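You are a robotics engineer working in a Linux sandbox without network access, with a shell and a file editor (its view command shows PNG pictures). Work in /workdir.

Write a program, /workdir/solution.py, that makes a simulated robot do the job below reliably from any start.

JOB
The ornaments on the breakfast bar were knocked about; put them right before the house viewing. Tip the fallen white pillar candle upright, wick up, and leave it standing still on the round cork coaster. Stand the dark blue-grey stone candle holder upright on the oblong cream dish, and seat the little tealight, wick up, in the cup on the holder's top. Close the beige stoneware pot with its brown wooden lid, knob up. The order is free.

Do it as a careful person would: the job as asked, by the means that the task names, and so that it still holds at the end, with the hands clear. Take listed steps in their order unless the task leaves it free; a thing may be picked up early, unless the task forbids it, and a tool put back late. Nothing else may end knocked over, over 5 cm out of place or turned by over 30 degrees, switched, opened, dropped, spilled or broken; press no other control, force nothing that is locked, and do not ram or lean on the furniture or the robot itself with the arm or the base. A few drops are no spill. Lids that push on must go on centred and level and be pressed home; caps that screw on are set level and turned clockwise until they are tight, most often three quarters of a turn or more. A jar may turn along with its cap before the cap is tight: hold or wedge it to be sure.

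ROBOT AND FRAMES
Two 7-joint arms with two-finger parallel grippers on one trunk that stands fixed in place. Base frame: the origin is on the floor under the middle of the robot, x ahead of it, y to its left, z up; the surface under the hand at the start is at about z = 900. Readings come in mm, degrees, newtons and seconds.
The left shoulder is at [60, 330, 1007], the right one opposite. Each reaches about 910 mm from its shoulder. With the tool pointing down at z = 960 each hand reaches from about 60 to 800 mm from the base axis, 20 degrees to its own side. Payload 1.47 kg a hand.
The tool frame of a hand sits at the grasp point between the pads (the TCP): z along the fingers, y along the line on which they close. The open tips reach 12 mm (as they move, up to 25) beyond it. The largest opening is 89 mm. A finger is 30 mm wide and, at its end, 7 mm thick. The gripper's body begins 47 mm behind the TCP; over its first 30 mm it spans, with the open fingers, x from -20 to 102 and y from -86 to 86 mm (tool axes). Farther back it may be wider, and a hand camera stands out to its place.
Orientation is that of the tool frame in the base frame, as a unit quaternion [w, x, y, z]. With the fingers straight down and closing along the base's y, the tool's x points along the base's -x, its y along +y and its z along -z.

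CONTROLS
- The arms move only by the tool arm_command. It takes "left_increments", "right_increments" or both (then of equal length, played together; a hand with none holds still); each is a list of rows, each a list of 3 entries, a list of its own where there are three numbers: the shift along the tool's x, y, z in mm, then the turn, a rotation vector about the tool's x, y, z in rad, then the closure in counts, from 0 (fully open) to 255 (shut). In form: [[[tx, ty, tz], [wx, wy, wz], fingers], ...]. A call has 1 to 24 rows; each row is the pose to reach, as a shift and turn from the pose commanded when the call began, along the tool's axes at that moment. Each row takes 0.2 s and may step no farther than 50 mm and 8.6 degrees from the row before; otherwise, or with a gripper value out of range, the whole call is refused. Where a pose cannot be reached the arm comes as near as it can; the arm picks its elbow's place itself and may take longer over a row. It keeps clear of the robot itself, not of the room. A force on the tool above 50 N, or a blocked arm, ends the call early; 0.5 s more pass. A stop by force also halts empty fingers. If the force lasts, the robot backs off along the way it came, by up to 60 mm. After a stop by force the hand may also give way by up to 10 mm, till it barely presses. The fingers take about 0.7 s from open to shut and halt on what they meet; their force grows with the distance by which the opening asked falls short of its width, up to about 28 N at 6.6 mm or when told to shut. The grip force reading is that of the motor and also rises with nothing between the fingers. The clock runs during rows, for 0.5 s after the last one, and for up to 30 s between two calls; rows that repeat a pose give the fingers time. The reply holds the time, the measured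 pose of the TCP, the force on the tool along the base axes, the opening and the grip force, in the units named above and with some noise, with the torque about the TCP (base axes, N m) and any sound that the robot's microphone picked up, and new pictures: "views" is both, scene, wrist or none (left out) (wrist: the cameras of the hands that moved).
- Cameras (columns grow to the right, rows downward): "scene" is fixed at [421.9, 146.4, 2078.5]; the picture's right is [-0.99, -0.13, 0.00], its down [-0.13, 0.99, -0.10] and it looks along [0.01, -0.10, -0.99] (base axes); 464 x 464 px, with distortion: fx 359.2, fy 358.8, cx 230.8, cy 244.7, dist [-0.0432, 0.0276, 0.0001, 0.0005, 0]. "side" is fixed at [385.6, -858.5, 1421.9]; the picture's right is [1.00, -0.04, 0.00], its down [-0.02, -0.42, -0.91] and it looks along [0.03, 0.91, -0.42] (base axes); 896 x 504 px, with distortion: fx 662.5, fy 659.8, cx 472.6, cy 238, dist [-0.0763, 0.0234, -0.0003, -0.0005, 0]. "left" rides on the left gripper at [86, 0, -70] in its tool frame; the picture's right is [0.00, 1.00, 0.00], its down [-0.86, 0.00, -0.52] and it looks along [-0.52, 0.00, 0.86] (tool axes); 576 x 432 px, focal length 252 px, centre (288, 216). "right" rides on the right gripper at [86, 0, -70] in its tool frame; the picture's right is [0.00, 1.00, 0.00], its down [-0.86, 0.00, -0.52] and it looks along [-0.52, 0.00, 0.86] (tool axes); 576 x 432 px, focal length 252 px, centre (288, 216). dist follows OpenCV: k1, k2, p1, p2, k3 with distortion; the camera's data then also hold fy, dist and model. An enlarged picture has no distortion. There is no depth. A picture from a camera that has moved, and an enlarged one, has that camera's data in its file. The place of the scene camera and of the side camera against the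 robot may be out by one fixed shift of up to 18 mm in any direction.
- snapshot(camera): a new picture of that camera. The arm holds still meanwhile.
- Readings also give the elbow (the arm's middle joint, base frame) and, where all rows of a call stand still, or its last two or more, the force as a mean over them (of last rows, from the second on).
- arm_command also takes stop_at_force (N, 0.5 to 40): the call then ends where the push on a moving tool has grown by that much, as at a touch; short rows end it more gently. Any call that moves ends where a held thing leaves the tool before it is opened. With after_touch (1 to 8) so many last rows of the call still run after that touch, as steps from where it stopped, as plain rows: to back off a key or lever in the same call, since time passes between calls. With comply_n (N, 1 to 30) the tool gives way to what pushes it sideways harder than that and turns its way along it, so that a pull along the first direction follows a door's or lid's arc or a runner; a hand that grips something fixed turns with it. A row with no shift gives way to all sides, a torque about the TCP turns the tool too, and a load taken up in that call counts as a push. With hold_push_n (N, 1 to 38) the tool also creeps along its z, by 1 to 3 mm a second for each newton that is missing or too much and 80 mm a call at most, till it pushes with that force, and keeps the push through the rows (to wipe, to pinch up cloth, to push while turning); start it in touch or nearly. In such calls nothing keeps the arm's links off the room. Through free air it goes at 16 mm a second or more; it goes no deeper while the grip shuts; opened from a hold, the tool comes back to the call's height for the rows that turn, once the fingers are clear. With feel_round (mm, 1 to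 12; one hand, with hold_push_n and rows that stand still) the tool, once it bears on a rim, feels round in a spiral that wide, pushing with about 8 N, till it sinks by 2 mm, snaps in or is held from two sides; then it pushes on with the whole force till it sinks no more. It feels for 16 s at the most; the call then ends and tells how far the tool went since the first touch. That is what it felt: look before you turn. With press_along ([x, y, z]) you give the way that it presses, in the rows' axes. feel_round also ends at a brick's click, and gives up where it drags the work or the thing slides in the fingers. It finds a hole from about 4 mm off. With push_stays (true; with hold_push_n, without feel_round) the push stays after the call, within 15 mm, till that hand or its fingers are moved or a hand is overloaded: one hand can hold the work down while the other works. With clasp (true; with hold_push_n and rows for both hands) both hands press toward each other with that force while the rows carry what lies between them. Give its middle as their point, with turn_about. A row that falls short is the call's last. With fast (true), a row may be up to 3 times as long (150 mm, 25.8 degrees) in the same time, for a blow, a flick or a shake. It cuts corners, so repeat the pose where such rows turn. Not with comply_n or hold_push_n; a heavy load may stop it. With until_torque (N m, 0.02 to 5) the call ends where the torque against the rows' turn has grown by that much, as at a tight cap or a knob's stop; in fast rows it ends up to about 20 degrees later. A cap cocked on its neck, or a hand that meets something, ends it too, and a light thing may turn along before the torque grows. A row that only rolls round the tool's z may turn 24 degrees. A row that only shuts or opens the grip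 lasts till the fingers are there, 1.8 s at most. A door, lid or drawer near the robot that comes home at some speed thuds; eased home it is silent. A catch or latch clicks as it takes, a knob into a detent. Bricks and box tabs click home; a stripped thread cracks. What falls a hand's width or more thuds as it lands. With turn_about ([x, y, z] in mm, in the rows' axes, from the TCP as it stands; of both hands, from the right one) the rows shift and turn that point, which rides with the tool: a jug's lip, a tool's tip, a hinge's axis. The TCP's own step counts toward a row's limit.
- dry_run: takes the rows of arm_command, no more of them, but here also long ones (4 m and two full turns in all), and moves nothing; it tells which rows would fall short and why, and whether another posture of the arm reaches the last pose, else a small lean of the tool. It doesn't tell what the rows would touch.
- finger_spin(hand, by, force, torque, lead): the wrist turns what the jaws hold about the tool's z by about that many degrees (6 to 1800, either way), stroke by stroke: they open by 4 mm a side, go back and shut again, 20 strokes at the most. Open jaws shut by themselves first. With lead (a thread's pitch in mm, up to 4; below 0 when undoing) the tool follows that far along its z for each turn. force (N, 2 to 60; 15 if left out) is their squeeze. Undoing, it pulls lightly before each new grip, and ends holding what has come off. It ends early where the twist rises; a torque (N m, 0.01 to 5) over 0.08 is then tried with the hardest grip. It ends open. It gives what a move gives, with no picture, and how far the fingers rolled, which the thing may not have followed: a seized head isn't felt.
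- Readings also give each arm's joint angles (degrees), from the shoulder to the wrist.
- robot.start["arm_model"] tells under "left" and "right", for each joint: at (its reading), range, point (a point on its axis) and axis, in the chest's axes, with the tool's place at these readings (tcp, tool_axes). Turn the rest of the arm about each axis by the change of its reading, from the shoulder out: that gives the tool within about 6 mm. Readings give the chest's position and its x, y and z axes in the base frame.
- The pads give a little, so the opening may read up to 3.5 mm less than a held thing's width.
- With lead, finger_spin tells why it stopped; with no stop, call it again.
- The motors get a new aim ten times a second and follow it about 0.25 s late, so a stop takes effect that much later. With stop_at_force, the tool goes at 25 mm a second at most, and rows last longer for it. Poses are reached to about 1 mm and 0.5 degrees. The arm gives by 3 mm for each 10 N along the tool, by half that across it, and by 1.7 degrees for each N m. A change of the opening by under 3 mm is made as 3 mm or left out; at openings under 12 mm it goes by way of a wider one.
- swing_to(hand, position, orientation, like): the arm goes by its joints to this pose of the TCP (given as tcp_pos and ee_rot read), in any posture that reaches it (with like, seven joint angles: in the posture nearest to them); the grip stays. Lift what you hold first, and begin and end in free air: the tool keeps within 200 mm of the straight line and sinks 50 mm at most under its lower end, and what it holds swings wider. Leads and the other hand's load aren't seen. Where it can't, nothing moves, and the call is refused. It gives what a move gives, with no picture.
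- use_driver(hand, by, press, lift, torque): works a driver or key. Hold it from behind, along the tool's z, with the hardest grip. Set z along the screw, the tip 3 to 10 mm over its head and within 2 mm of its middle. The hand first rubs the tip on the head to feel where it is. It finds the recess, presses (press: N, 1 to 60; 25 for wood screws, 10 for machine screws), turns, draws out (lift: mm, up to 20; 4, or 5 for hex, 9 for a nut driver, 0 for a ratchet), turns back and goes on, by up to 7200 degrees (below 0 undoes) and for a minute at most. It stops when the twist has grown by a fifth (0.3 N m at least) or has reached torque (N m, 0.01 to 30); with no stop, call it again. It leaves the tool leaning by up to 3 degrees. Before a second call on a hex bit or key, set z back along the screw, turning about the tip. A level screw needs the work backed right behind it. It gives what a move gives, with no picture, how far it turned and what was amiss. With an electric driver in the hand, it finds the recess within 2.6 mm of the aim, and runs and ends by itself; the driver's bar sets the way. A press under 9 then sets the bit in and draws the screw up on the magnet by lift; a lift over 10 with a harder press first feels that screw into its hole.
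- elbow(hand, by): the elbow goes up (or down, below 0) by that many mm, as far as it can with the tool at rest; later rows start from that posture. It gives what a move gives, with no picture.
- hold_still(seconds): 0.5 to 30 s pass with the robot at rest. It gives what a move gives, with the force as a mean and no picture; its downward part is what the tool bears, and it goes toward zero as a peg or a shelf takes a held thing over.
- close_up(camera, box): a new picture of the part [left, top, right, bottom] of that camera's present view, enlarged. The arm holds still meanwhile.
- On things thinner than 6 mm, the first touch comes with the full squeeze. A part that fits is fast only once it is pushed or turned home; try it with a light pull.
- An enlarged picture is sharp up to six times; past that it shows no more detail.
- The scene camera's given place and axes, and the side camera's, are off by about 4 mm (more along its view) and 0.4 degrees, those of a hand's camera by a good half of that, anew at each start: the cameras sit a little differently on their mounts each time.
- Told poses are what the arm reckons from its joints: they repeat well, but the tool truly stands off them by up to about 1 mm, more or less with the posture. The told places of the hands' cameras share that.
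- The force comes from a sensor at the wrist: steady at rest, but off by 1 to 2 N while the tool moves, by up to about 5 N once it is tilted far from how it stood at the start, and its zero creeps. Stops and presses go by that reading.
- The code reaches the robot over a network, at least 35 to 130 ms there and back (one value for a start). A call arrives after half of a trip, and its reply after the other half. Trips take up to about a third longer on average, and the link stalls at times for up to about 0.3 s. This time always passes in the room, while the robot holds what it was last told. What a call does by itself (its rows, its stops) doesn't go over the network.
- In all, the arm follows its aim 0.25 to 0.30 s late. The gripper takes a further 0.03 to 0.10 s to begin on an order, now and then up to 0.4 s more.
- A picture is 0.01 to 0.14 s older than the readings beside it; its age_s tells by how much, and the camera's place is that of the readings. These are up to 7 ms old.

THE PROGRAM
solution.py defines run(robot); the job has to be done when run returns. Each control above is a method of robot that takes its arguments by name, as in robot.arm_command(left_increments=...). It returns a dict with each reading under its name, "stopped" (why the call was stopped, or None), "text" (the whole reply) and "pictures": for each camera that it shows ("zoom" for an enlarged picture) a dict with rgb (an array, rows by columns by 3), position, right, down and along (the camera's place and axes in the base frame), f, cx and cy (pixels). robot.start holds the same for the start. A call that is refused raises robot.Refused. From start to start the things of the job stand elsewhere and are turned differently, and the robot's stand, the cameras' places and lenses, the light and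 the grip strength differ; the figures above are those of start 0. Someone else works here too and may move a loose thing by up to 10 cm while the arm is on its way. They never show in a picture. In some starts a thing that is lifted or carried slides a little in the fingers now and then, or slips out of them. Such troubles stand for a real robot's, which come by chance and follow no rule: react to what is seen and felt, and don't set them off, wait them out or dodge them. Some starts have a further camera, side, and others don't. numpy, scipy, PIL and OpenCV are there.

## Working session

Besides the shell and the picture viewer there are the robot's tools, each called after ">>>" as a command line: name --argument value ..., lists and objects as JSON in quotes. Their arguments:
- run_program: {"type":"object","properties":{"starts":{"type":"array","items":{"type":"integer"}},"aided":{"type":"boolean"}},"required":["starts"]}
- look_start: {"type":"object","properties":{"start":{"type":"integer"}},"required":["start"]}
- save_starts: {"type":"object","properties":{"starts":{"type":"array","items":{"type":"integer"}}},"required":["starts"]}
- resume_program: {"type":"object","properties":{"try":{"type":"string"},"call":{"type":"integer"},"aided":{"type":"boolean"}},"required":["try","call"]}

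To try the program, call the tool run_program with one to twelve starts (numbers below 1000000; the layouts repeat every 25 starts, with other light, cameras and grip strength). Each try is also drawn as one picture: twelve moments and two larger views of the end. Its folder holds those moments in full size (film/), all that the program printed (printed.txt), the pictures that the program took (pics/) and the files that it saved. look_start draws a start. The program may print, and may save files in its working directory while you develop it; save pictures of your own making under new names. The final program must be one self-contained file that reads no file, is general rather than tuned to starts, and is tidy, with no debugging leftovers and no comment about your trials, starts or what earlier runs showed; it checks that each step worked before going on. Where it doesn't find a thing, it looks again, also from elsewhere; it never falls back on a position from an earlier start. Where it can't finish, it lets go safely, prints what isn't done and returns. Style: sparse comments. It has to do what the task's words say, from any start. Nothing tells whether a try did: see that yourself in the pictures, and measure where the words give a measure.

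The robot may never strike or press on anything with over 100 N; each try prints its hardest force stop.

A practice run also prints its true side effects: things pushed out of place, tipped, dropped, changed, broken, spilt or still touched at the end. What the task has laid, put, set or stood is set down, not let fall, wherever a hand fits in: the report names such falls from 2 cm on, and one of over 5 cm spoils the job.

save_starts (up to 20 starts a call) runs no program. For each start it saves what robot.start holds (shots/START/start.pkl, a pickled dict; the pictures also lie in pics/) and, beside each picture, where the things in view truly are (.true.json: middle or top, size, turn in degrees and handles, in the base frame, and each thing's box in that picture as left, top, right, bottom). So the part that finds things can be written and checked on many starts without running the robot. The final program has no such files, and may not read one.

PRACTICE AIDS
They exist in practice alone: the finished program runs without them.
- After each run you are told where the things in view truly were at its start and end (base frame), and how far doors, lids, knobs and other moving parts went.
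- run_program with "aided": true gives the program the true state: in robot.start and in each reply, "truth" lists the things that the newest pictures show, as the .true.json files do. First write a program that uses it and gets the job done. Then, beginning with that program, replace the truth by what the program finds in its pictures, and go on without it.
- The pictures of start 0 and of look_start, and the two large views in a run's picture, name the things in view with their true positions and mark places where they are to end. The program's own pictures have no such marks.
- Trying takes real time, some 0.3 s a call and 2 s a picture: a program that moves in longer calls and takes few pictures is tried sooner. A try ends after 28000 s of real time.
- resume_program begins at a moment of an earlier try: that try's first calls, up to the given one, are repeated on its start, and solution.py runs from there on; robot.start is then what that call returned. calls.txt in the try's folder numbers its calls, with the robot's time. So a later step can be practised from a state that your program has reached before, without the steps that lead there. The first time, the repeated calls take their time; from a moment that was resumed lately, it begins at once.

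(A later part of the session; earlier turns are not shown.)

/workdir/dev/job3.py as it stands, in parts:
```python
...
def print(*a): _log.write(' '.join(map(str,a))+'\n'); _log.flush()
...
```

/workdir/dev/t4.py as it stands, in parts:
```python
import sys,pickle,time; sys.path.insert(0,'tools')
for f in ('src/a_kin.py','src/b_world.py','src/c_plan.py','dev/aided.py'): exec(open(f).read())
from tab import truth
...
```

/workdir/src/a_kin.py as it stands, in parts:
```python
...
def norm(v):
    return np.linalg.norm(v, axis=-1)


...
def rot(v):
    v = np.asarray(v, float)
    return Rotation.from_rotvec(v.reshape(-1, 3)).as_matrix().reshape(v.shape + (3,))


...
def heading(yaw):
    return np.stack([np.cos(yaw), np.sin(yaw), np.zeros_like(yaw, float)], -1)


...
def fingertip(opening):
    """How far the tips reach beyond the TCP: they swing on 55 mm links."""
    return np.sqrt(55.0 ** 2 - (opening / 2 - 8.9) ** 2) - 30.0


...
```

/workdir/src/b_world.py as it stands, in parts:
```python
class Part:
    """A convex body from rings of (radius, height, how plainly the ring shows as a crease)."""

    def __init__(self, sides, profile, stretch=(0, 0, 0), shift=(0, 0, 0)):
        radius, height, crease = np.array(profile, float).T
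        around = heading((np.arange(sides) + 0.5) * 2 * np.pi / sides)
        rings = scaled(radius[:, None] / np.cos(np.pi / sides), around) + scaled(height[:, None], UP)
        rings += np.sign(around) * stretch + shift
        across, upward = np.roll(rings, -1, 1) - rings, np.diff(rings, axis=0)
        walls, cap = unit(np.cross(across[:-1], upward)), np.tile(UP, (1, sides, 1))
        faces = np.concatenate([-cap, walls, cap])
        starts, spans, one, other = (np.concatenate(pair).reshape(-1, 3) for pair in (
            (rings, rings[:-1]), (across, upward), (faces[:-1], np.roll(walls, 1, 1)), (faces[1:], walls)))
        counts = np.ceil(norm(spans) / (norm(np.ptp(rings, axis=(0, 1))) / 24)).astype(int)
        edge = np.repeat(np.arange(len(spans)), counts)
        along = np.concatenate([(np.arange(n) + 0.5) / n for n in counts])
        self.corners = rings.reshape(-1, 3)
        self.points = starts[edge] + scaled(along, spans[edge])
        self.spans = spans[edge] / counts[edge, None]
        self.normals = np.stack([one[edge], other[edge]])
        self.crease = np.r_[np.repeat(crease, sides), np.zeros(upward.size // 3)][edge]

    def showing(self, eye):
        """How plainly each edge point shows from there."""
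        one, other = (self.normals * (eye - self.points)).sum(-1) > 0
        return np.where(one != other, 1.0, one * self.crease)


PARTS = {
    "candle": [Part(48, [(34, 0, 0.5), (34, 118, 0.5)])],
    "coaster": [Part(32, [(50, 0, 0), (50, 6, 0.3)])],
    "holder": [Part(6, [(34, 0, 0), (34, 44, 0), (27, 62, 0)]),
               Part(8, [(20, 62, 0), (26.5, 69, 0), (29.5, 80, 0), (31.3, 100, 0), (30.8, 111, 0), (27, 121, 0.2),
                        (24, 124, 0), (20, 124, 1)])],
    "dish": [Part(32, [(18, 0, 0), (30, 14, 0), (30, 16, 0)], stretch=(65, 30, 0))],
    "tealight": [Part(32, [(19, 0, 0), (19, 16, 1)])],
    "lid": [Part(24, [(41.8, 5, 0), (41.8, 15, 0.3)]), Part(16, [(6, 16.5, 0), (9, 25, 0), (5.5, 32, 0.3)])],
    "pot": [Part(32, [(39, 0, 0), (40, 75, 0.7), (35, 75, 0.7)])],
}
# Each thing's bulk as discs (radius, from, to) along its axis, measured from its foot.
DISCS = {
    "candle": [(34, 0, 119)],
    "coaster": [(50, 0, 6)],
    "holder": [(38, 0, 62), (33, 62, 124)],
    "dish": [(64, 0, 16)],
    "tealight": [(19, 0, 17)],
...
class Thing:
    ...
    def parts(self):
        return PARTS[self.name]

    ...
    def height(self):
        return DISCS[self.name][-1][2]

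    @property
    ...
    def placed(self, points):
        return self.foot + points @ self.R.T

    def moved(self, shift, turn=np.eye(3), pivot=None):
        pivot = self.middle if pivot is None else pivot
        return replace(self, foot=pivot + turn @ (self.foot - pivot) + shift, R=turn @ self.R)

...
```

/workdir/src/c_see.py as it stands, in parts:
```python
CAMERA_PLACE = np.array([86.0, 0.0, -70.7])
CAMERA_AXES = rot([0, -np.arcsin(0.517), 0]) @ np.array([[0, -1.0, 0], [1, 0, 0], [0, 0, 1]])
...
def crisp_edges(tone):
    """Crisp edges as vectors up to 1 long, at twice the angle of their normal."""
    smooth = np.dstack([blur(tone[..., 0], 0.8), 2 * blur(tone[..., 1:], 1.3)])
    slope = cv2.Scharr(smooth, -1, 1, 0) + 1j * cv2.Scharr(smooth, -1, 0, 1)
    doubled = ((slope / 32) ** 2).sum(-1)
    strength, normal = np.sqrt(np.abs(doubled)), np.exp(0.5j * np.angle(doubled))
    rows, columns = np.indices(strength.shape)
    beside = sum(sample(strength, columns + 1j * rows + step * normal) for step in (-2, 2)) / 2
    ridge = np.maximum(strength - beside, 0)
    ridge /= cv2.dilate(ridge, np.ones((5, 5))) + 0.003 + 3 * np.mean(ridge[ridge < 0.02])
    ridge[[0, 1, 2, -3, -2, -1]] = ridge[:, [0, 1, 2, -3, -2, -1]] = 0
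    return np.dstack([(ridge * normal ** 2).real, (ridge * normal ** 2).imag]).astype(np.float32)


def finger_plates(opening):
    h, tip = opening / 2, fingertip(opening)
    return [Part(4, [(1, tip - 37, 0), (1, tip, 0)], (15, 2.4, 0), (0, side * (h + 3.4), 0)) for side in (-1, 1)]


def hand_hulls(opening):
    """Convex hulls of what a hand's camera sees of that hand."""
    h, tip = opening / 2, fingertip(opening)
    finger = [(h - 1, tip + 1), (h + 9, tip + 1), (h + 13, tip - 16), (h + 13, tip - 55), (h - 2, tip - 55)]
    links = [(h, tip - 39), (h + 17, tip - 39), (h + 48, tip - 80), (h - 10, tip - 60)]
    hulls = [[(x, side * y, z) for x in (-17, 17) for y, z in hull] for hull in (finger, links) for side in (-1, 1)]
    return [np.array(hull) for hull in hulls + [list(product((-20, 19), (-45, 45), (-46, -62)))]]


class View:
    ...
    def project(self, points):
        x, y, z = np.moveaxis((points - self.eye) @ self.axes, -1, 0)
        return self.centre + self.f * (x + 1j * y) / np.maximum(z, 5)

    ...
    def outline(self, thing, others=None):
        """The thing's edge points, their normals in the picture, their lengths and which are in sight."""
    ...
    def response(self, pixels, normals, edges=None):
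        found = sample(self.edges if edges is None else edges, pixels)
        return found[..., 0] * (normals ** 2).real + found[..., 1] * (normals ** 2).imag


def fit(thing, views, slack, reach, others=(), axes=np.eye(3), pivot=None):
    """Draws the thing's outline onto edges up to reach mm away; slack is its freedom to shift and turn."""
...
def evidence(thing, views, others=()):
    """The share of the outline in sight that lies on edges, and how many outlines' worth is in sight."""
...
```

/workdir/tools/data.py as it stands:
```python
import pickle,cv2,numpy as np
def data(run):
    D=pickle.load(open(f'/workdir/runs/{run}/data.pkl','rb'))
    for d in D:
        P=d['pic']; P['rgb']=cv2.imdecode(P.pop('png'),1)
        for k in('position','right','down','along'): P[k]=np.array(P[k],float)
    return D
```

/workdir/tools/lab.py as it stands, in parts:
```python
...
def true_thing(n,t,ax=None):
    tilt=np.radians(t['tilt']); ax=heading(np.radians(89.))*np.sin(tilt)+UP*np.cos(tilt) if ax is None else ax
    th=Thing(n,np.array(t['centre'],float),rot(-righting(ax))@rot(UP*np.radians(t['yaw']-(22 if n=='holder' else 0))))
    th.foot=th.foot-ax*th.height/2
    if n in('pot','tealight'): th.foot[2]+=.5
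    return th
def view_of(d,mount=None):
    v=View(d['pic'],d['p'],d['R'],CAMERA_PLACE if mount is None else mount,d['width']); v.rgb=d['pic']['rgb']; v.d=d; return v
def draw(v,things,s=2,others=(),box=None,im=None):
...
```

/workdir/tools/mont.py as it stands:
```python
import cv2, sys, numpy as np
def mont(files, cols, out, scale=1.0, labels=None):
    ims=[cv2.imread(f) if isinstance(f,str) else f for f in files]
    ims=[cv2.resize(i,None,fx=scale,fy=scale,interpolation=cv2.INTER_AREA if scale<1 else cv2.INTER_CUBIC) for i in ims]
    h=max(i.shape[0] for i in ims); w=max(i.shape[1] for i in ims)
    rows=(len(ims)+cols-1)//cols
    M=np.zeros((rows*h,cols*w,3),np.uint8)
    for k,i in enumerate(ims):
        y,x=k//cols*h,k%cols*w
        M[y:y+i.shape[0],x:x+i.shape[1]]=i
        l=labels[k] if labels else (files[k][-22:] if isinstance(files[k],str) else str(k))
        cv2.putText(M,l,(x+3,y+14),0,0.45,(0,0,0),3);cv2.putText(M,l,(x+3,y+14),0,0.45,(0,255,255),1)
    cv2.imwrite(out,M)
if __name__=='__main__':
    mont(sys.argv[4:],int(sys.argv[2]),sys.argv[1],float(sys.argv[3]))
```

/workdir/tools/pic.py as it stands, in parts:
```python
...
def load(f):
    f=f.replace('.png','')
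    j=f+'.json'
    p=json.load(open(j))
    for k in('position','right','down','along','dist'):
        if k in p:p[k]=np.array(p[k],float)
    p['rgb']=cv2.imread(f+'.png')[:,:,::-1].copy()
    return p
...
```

View /workdir/dev/m1.png

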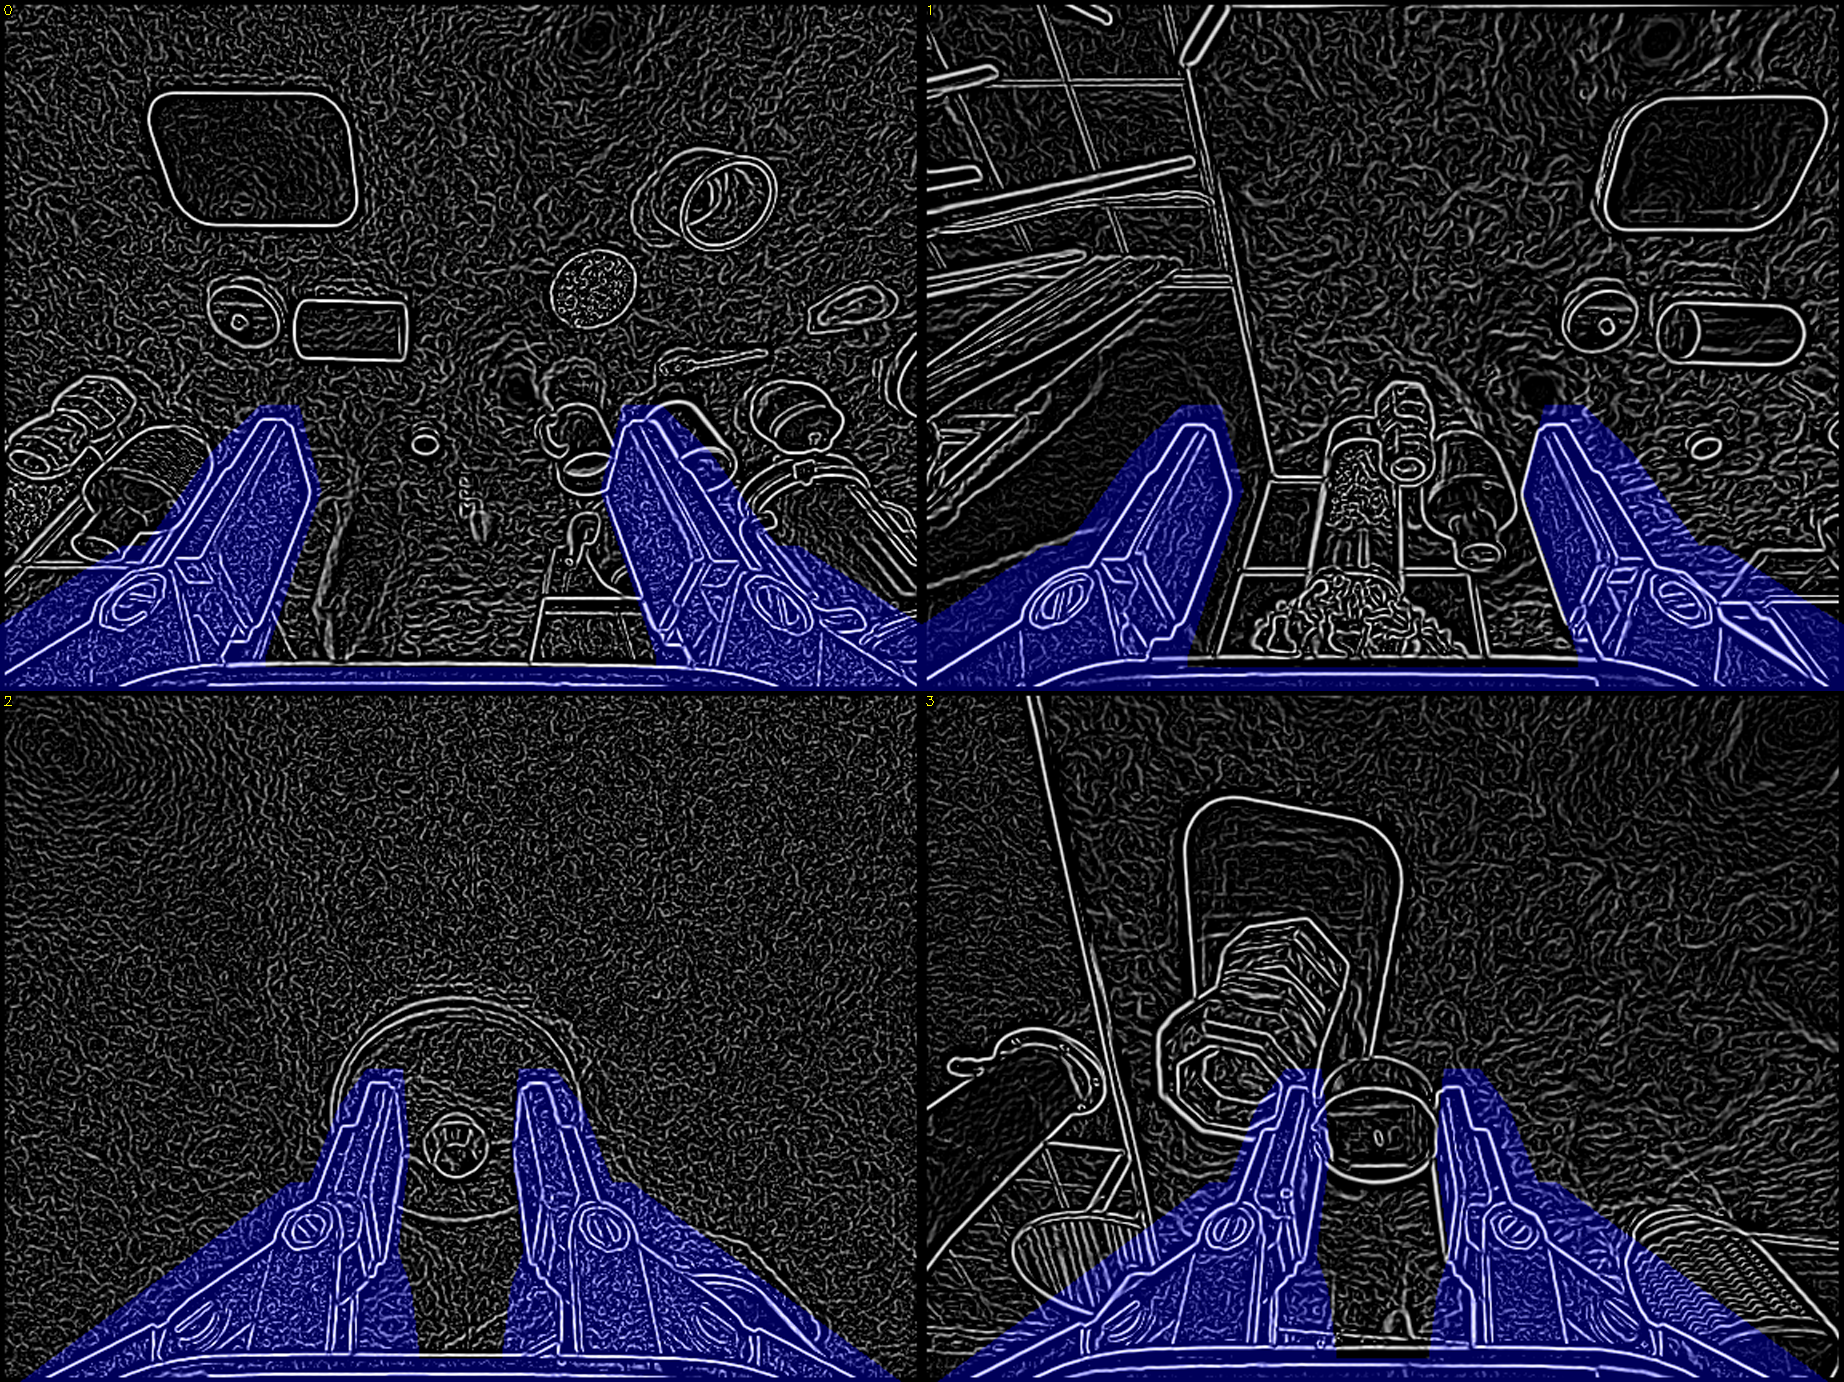

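```bash
cd /workdir && python3 - <<'EOF'
s=open('src/b_world.py').read()
s=s.replace('''        return DISCS[self.name][-1][2]
''','''        return self.parts[-1].corners[:, 2].max()
''')
open('src/b_world.py','w').write(s)
s=open('src/c_see.py').read()
s=s.replace("+ 0.003 + 3 * np.mean","+ 0.003 + 5 * np.mean")
open('src/c_see.py','w').write(s)
EOF
cat > dev/ba.py <<'EOF'
exec(open('/workdir/tools/lab.py').read())
import scipy.sparse as sp, scipy.sparse.linalg as spl
G=dict(c_r=34,c_h=118,c_r2=32.5,c_h2=119,k_r=50,k_h=5.5,d_a=95,d_b=60,d_c=30,d_h=15.5,t_r=19,t_h=16,t_r0=19,l_r=41.8,l_0=5,l_1=15,n_r=9,n_h=25,n_r2=5.5,n_h2=32,
 p_r0=39,p_r=40,p_i=35,p_h=75,h_f=34,h_69=26.5,h_80=29.5,h_100=31.3,h_111=30.8,h_121=27,h_124=24,h_i=20,h_h=124,f_x=16,f_in=1.7,f_out=6.7,f_tip=0,g_x=15,g_in=0,g_tip=-1.5)
def build(g,n,w=88.8):
    g=type('G',(),g)
    if n=='candle': return [Part(48,[(g.c_r,0,.5),(g.c_r,g.c_h-1,0),(g.c_r2,g.c_h2,.3)])]
    if n=='coaster': return [Part(32,[(g.k_r,0,0),(g.k_r,g.k_h,.3)])]
    if n=='dish': return [Part(32,[(g.d_c-12,0,0),(g.d_c,g.d_h-2,0),(g.d_c,g.d_h,0)],stretch=(g.d_a-g.d_c,g.d_b-g.d_c,0))]
    if n=='tealight': return [Part(32,[(g.t_r0,0,0),(g.t_r,g.t_h,1)])]
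    if n=='lid': return [Part(24,[(g.l_r,g.l_0,0),(g.l_r,g.l_1,.3)]),Part(16,[(6,16.5,0),(g.n_r,g.n_h,0),(g.n_r2,g.n_h2,.3)])]
    if n=='pot': return [Part(32,[(g.p_r0,0,0),(g.p_r,g.p_h,.7),(g.p_i,g.p_h,.7)])]
    if n=='holder': return [Part(6,[(g.h_f,0,0),(g.h_f,44,0),(27,62,0)]),Part(8,[(20,62,0),(g.h_69,69,0),(g.h_80,80,0),(g.h_100,100,0),(g.h_111,111,0),(g.h_121,g.h_h-3,.2),(g.h_124,g.h_h,0),(g.h_i,g.h_h,1)])]
    if n=='fingers':
        h,tip=w/2,fingertip(w); out=[]
        for s in(-1,1):
            out.append(Part(4,[(1,tip-30,0),(1,tip+g.g_tip,0)],(g.g_x-1,.01,0),(0,s*(h+g.g_in+1),0)))
            out.append(Part(4,[(1,tip-30,0),(1,tip+g.f_tip,0)],(g.f_x-1,(g.f_out-g.f_in)/2-1,0),(0,s*(h+(g.f_out+g.f_in)/2),0)))
        return out
def model(g,n,w=88.8):
    ps=build(g,n,w)
    if n=='fingers':
        h,tip=w/2,fingertip(w)
        for k,p in enumerate(ps):
            P=p.points; y=np.abs(P[:,1])-h; top=P[:,2]>P[:,2].max()-1e-6
            keep=((y<g['g_in']+.01)&(top|(P[:,0]<-g['g_x']+.01))&(P[:,2]>tip-28)) if k%2==0 else ((P[:,0]>g['f_x']-.01)&(top|(y>g['f_out']-.01))&(P[:,2]>tip-14))
            p.points,p.spans,p.normals,p.crease=p.points[keep],p.spans[keep],p.normals[:,keep],p.crease[keep]
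    return ps
runs=sys.argv[1:]
views=[]
for r in runs:
    for d in data(r):
        v=view_of(d); v.key=(r.split('_')[1],d['side']); views.append(v)
idx={}; val=[]; sig=[]
def var(key,sigs):
    if key not in idx: idx[key]=np.arange(len(sig),len(sig)+len(sigs)); sig.extend(sigs)
    return idx[key]
gi={k:var(k,[1.5])[0] for k in G}
obs=[]
for j,v in enumerate(views):
    var(v.key,[3,3,3,.005,.005,.005]); var((v.key,tuple(v.d['p'].round())),[.5,.5,.5,.0015,.0015,.0015])
    T={n:true_thing(n,t) for n,t in v.d['truth'].items()}
    v.T=T
    for n,t in v.d['truth'].items():
        if n==v.d['held'] or t['tilt'] not in(0,90): continue
        if v.d['held']=='candle' or v.d['held']=='holder': continue
        if n=='tealight' and t['centre'][2]>950: continue
        if n=='pot' and v.d['truth']['lid']['centre'][2]>950: continue
        if n=='holder' and (v.d['truth']['tealight']['centre'][2]>950): continue
        key=(v.key[0],n,tuple(t['centre']),t['yaw']); var(key,[.3,.3,.1 if t['centre'][2]<945 else .3,1e-5,1e-5,.05 if t['tilt'] else .006])
        obs.append((j,n,key))
    if v.d['held'] is None and v.d['width']>87 and 'zoom' not in v.d['tag']: obs.append((j,'fingers',None))
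sig=np.array(sig); x=np.zeros(len(sig)); print(len(obs),len(x))
def setcam(v,x,fingers):
    m=x[idx[v.key]]; e=x[idx[(v.key,tuple(v.d['p'].round()))]]*(not fingers)
    R=rot(e[3:])@v.d['R']; v.eye=v.d['p']+e[:3]+R@(CAMERA_PLACE+m[:3]); v.axes=R@rot(m[3:])@CAMERA_AXES
def thing(v,n,key,x):
    if key is None: return Thing(n,v.d['p'],v.d['R'])
    e=x[idx[key]]; return v.T[n].moved(e[:3],rot(e[3:]),v.T[n].foot+60*v.T[n].axis)
pre=dict(candle='c_',coaster='k_',dish='d_',tealight='t_',lid=('l_','n_'),pot='p_',holder='h_',fingers=('f_','g_'))
for it,reach in enumerate([4,3,2,1.2,.6,.3,0,0]):
    g={k:G[k]+x[gi[k]] for k in G}
    M={n:model(g,n) for n in pre}; PARTS.update(M)
    dM={k:model({**g,k:g[k]+1e-4},n) for n in pre for k in G if k.startswith(pre[n])}
    A=np.diag(1/sig**2); b=-x/sig**2; stat={}
    for j,n,key in obs:
        v=views[j]; F=key is None; setcam(v,x,F); th=thing(v,n,key,x)
        if ((th.middle-v.eye)@v.axes[:,2])<60: continue
        others=None if F else [o for m,o in v.T.items() if m!=n]
        P,N,L,seen=v.outline(th,others)
        if seen@L<.3*L.sum(): continue
        px=v.project(P); width=max(reach*v.f/norm(th.middle-v.eye),1.2*max(1,v.f/600)); st=np.linspace(-2.5,2.5,2*int(3*width)+1)*width
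        pull=np.maximum(v.response(px[:,None]+st*N[:,None],N[:,None]),0)**2*np.exp(-.5*(st/width)**2); tot=pull.sum(1); off=pull@st/(tot+1e-9)
        W=seen*L*tot/(tot+.3)/width**2/6*(.2 if F else 1)
        cols=[];J=[]
        for i in list(idx[v.key])+([] if F else list(idx[(v.key,tuple(v.d['p'].round()))])+list(idx[key])):
            y=x.copy(); y[i]+=1e-5; setcam(v,y,F); t2=thing(v,n,key,y)
            J.append(((v.project(t2.placed((P-th.foot)@th.R))-px)*N.conj()).real/1e-5); cols.append(i)
        setcam(v,x,F)
        for k in G:
            if k.startswith(pre[n]):
                try: P2=np.concatenate([th.placed(b2.points[a.showing((v.eye-th.foot)@th.R)>0]) for a,b2 in zip(M[n],dM[k])])
                except Exception: continue
                J.append(((v.project(P2)-px)*N.conj()).real/1e-4); cols.append(gi[k])
        J=np.array(J); A[np.ix_(cols,cols)]+=J*W@J.T; b[cols]+=J@(W*off)
        s=stat.setdefault(n,[0,0,0]); s[0]+=W@off**2; s[1]+=W.sum(); s[2]+=1
    x=x+np.linalg.solve(A,b)*(1.3 if it>4 else 1)
    print(it,{n:(round((s[0]/s[1])**.5,2),s[2]) for n,s in stat.items()})
sd=np.sqrt(np.diag(np.linalg.inv(A)))
print(' '.join(f'{k}={G[k]+x[gi[k]]:.2f}±{sd[gi[k]]:.2f}' for k in G))
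for k in idx:
    if isinstance(k,tuple) and len(k)==2 and isinstance(k[1],str): print(k,x[idx[k]][:3],np.degrees(x[idx[k]][3:]),sd[idx[k]][:3])
E=np.array([x[idx[k]] for k in idx if isinstance(k,tuple) and isinstance(k[0],tuple)]); print('pose err rms',E[:,:3].std(0),np.degrees(E[:,3:].std(0)))
pickle.dump(({k:G[k]+x[gi[k]] for k in G},{k:x[idx[k]] for k in idx if isinstance(k,tuple) and len(k)==2 and isinstance(k[1],str)}),open('dev/ba.pkl','wb'))
PARTS.update({n:model({k:G[k]+x[gi[k]] for k in G},n) for n in pre})
ims=[]
for j in (2,13,22,30):
    v=views[j]; setcam(v,x,False); ths=[thing(v,n,key,x) for jj,n,key in obs if jj==j and key]
    ims.append(draw(v,ths,others=ths,box=(100,60,480,400)))
    if j==2:
        PARTS['fingers']=model({k:G[k]+x[gi[k]] for k in G},'fingers'); setcam(v,x,True)
        for z in v.project(v.outline(thing(v,'fingers',None,x))[0]): cv2.circle(ims[-1],(int((z.real+.5-100)*2),int((z.imag+.5-60)*2)),1,(0,255,255),-1)
mont(ims,2,'dev/m1.png',1.1)
EOF
export OMP_NUM_THREADS=1; time python3 dev/ba.py 010_start10 010_start0 010_start3 010_start11 011_start3
```

```text
934 1402
0 {'candle': (np.float64(1.48), 68), 'coaster': (np.float64(1.27), 82), 'holder': (np.float64(1.54), 54), 'dish': (np.float64(1.37), 91), 'tealight': (np.float64(1.44), 73), 'lid': (np.float64(1.2), 41), 'pot': (np.float64(1.06), 11), 'fingers': (np.float64(3.5), 46)}
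1 {'candle': (np.float64(0.57), 69), 'coaster': (np.float64(0.72), 83), 'holder': (np.float64(1.13), 54), 'dish': (np.float64(0.54), 91), 'tealight': (np.float64(0.86), 73), 'lid': (np.float64(0.71), 40), 'pot': (np.float64(0.63), 11), 'fingers': (np.float64(1.71), 46)}
2 {'candle': (np.float64(0.41), 69), 'coaster': (np.float64(0.62), 83), 'holder': (np.float64(0.98), 54), 'dish': (np.float64(0.36), 91), 'tealight': (np.float64(0.67), 73), 'lid': (np.float64(0.6), 40), 'pot': (np.float64(0.56), 11), 'fingers': (np.float64(1.13), 46)}
3 {'candle': (np.float64(0.35), 69), 'coaster': (np.float64(0.6), 83), 'holder': (np.float64(0.76), 53), 'dish': (np.float64(0.3), 91), 'tealight': (np.float64(0.58), 73), 'lid': (np.float64(0.59), 41), 'pot': (np.float64(0.54), 11), 'fingers': (np.float64(0.95), 46)}
4 {'candle': (np.float64(0.32), 69), 'coaster': (np.float64(0.57), 83), 'holder': (np.float64(0.67), 53), 'dish': (np.float64(0.29), 92), 'tealight': (np.float64(0.57), 73), 'lid': (np.float64(0.57), 41), 'pot': (np.float64(0.53), 11), 'fingers': (np.float64(0.48), 46)}
5 {'candle': (np.float64(0.31), 69), 'coaster': (np.float64(0.56), 83), 'holder': (np.float64(0.65), 53), 'dish': (np.float64(0.29), 91), 'tealight': (np.float64(0.56), 73), 'lid': (np.float64(0.56), 41), 'pot': (np.float64(0.52), 11), 'fingers': (np.float64(0.42), 46)}
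6 {'candle': (np.float64(0.3), 69), 'coaster': (np.float64(0.56), 83), 'holder': (np.float64(0.64), 53), 'dish': (np.float64(0.28), 91), 'tealight': (np.float64(0.55), 73), 'lid': (np.float64(0.52), 40), 'pot': (np.float64(0.49), 11), 'fingers': (np.float64(0.4), 46)}
7 {'candle': (np.float64(0.3), 69), 'coaster': (np.float64(0.56), 83), 'holder': (np.float64(0.63), 53), 'dish': (np.float64(0.28), 91), 'tealight': (np.float64(0.54), 73), 'lid': (np.float64(0.51), 40), 'pot': (np.float64(0.46), 11), 'fingers': (np.float64(0.41), 46)}
c_r=34.07±0.03 c_h=114.57±0.42 c_r2=33.84±0.06 c_h2=114.51±0.10 k_r=49.68±0.04 k_h=3.86±0.11 d_a=94.92±0.05 d_b=60.01±0.04 d_c=32.46±0.14 d_h=14.08±0.09 t_r=18.87±0.03 t_h=14.95±0.11 t_r0=18.55±0.08 l_r=41.33±0.05 l_0=5.31±0.26 l_1=14.04±0.17 n_r=9.25±0.10 n_h=25.09±0.40 n_r2=5.91±0.19 n_h2=31.80±0.34 p_r0=39.16±0.18 p_r=39.75±0.11 p_i=35.56±0.13 p_h=73.02±0.22 h_f=32.81±0.07 h_69=25.60±0.12 h_80=29.29±0.08 h_100=31.84±0.08 h_111=31.56±0.05 h_121=27.84±0.06 h_124=23.86±0.25 h_i=19.63±0.04 h_h=124.48±0.09 f_x=15.35±0.87 f_in=1.70±1.50 f_out=7.24±0.64 f_tip=-0.97±1.00 g_x=14.42±1.06 g_in=0.01±0.47 g_tip=-0.52±0.87
('start10', 'left') [0.97 1.24 1.13] [ 0.31  0.02 -0.05] [0.2  0.16 0.2 ]
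('start10', 'right') [2.48 2.32 0.37] [0.09 0.14 0.12] [0.24 0.22 0.24]
('start0', 'left') [-5.2  -1.39  4.85] [-0.1   0.27 -0.18] [0.18 0.15 0.18]
('start0', 'right') [-0.72 -0.99 -3.5 ] [-0.04 -0.13  0.2 ] [0.35 0.25 0.31]
('start3', 'left') [ 1.66 -1.66 -1.86] [-0.17 -0.21 -0.39] [0.14 0.11 0.15]
('start3', 'right') [ 1.63  0.66 -1.58] [-0.09 -0.13 -0.28] [0.18 0.13 0.2 ]
('start11', 'left') [0.34 0.3  2.15] [ 0.15  0.01 -0.27] [0.19 0.15 0.18]
('start11', 'right') [ 2.33  0.07 -2.79] [ 0.19 -0.19 -0.08] [0.35 0.25 0.35]
pose err rms [0.23 0.23 0.26] [0.04 0.03 0.03]
real	0m22.610s
user	0m20.860s
sys	0m1.918s
```

View /workdir/dev/m1.png

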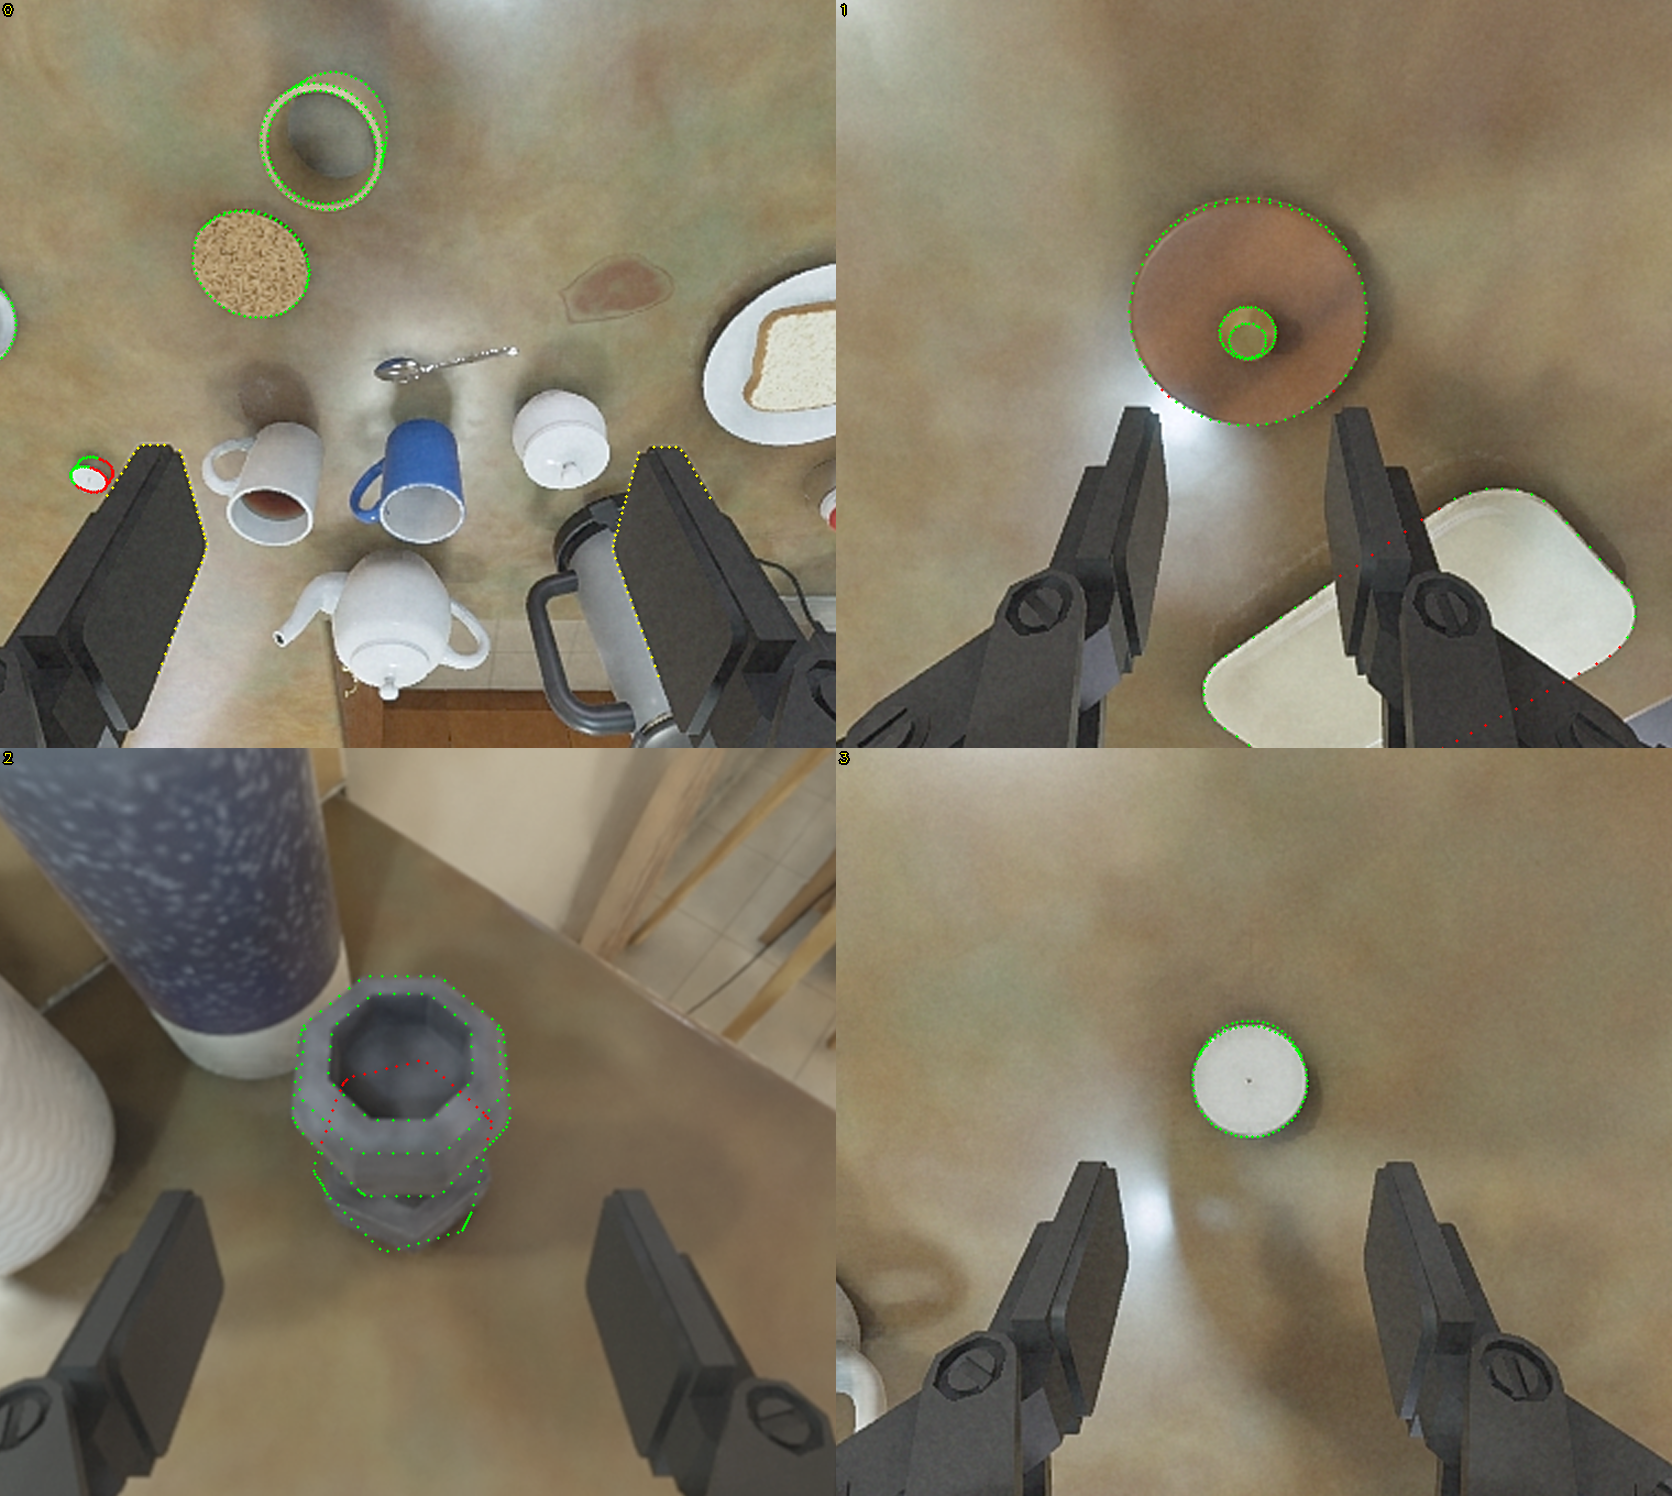

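```bash
cd /workdir && python3 - <<'EOF'
s=open('src/b_world.py').read()
a=s.index('PARTS = {'); b=s.index("# Each thing's bulk")
s=s[:a]+'''PARTS = {
    "candle": [Part(48, [(34, 0, 0.5), (34, 115, 0.3)])],
    "coaster": [Part(32, [(49.7, 0, 0), (49.7, 4.5, 0)])],
    "holder": [Part(6, [(33.4, 0, 0), (33.4, 44, 0), (27, 62, 0)], turn=22),
               Part(8, [(20, 62, 0), (25.6, 69, 0), (29.3, 80, 0), (31.8, 100, 0), (31.6, 111, 0), (27.8, 121.4, 0.2),
                        (23.9, 124.4, 0), (19.6, 124.4, 1)])],
    "dish": [Part(32, [(20, 0, 0), (32.5, 12, 0), (32.5, 14, 0)], stretch=(62.5, 27.5, 0))],
    "tealight": [Part(32, [(18.6, 0, 0), (18.9, 15.4, 1)])],
    "lid": [Part(24, [(41.3, 5.3, 0), (41.3, 14, 0.2)]), Part(16, [(6, 16.5, 0), (9.2, 25, 0), (5.9, 32, 0.3)])],
    "pot": [Part(32, [(39.2, 0, 0), (39.8, 73, 0.7), (35.5, 73, 0.7)])],
    "fingers": [Part(4, [(1, -26, 0), (1, 11.3, 0)], stretch=(14, 2.55, 0), shift=(0, y, 0)) for y in (-48, 48)],
}
'''+s[b:]
s=s.replace("stretch=(0, 0, 0), shift=(0, 0, 0)):","stretch=(0, 0, 0), shift=(0, 0, 0), turn=0):")
s=s.replace("around = heading((np.arange(sides) + 0.5) * 2 * np.pi / sides)","around = heading(np.radians((np.arange(sides) + 0.5) * 360 / sides + turn))")
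s=s.replace('"candle": [(34, 0, 119)]','"candle": [(34, 0, 117)]')
open('src/b_world.py','w').write(s)
s=open('src/c_see.py').read()
a=s.index('def finger_plates'); b=s.index('def hand_hulls')
s=s[:a]+s[b:]
s+='''

def camera_mount(views, poses):
    """Where the camera truly sits on the tool, told by its own open fingers; None if they are not made out."""
    shifts = []
    for view, (p, R) in zip(views, poses):
        fingers = Thing("fingers", p, R)
        tries = [fit(fingers.moved(R @ start), [view], [5, 5, 5, 0, 0, 0], 3, None)
                 for start in product((-3, 3), repeat=3)]
        best = max(tries, key=lambda posed: evidence(posed, [view], None)[0])
        shifts.append(np.r_[(best.foot - p) @ R, evidence(best, [view], None)[0]])
    return np.array(shifts)
'''
open('src/c_see.py','w').write(s)
s=open('tools/lab.py').read()
s=s.replace("th.foot=th.foot-ax*th.height/2","th.foot=th.foot-ax*dict(candle=59.5,coaster=3,holder=62,dish=8,tealight=8.5,lid=16,pot=37.5)[n]")
open('tools/lab.py','w').write(s)
s=open('dev/ba.py').read()
s=s.replace("(27,62,0)]),Part(8","(27,62,0)],turn=g.h_t),Part(8").replace("h_f=34,","h_f=33.4,h_t=22,").replace("c_h=118,c_r2=32.5,c_h2=119","c_h=114,c_r2=33,c_h2=115.5")
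open('dev/ba.py','w').write(s)
EOF
export OMP_NUM_THREADS=1; python3 dev/ba.py 010_start10 010_start0 010_start3 010_start11 011_start3 | tail -10 | head -1
cat > dev/t6.py <<'EOF'
exec(open('/workdir/tools/lab.py').read())
G,M=pickle.load(open('dev/ba.pkl','rb'))
for r in '010_start10 010_start0 010_start3 010_start11'.split():
    D=data(r)
    for side in('left','right'):
        S=[d for d in D if d['tag']=='survey' and d['side']==side]
        t=time.time(); m=camera_mount([view_of(d) for d in S],[(d['p'],d['R']) for d in S])
        b=M[(r.split('_')[1],side)]
        # mount that puts the fingers right when the rotation is ignored
        eq=-(rot(-b[3:])@(np.array([0,0,0.])-CAMERA_PLACE-b[:3])+CAMERA_PLACE)
        print(r,side,'true',b[:3],'err',(-m[:,:3]-b[:3]).round(1).tolist(),'err vs eq',(-m[:,:3]-eq).round(1).tolist(),m[:,3],round(time.time()-t,1))
EOF
python3 dev/t6.py
```

```text
c_r=34.07±0.03 c_h=114.07±1.04 c_r2=33.86±0.05 c_h2=114.55±0.10 k_r=49.70±0.04 k_h=3.69±0.11 d_a=94.91±0.05 d_b=60.02±0.03 d_c=32.45±0.14 d_h=13.92±0.09 t_r=18.88±0.03 t_h=15.26±0.11 t_r0=18.47±0.08 l_r=41.32±0.05 l_0=5.54±0.26 l_1=13.94±0.17 n_r=9.25±0.10 n_h=25.01±0.40 n_r2=5.91±0.19 n_h2=31.72±0.34 p_r0=39.19±0.18 p_r=39.73±0.11 p_i=35.56±0.13 p_h=72.87±0.22 h_f=33.08±0.04 h_t=22.21±0.23 h_69=25.92±0.11 h_80=29.42±0.08 h_100=31.87±0.07 h_111=31.49±0.05 h_121=27.85±0.06 h_124=23.88±0.24 h_i=19.63±0.04 h_h=123.98±0.09 f_x=15.39±0.87 f_in=1.70±1.50 f_out=7.19±0.64 f_tip=-0.90±1.00 g_x=14.35±1.06 g_in=-0.04±0.47 g_tip=-0.46±0.87
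010_start10 left true [0.96 1.24 1.27] err [[-1.6, -0.4, 1.9], [-1.4, -0.3, 1.3]] err vs eq [[-1.6, -0.0, 1.8], [-1.4, -0.0, 1.3]] [0.43 0.42] 0.1
010_start10 right true [2.49 2.27 0.54] err [[-0.3, -0.4, 0.6], [-0.4, -0.3, 1.0]] err vs eq [[-0.4, -0.1, 0.5], [-0.6, -0.0, 0.8]] [0.48 0.42] 0.1
010_start0 left true [-5.19 -1.38  4.98] err [[-0.4, 0.4, -0.0], [-0.4, 0.4, -0.4]] err vs eq [[-0.7, -0.0, -0.4], [-0.7, 0.0, -0.8]] [0.47 0.46] 0.1
010_start0 right true [-1.09 -1.05 -3.42] err [[-1.1, -0.2, 1.3], [-1.1, -0.2, 1.0]] err vs eq [[-1.0, -0.0, 1.5], [-1.0, -0.0, 1.1]] [0.54 0.52] 0.1
010_start3 left true [ 1.64 -1.65 -1.73] err [[-1.8, 1.0, 0.5], [-1.7, 1.0, 0.7]] err vs eq [[-1.5, 0.1, 0.8], [-1.4, 0.2, 1.0]] [0.48 0.48] 0.1
010_start3 right true [ 1.63  0.64 -1.44] err [[-1.5, 0.7, 0.6], [-1.6, 0.7, 0.5]] err vs eq [[-1.3, 0.1, 0.8], [-1.4, 0.1, 0.7]] [0.5  0.44] 0.1
010_start11 left true [0.35 0.31 2.3 ] err [[-1.3, 0.4, 0.9], [-1.1, 0.5, 0.8]] err vs eq [[-1.3, 0.2, 0.9], [-1.2, 0.2, 0.8]] [0.47 0.45] 0.2
010_start11 right true [ 1.96  0.1  -2.73] err [[-1.4, -0.2, 0.7], [2.5, -1.7, -2.8]] err vs eq [[-1.2, -0.0, 1.0], [2.7, -1.6, -2.6]] [0.44 0.31] 0.1
```

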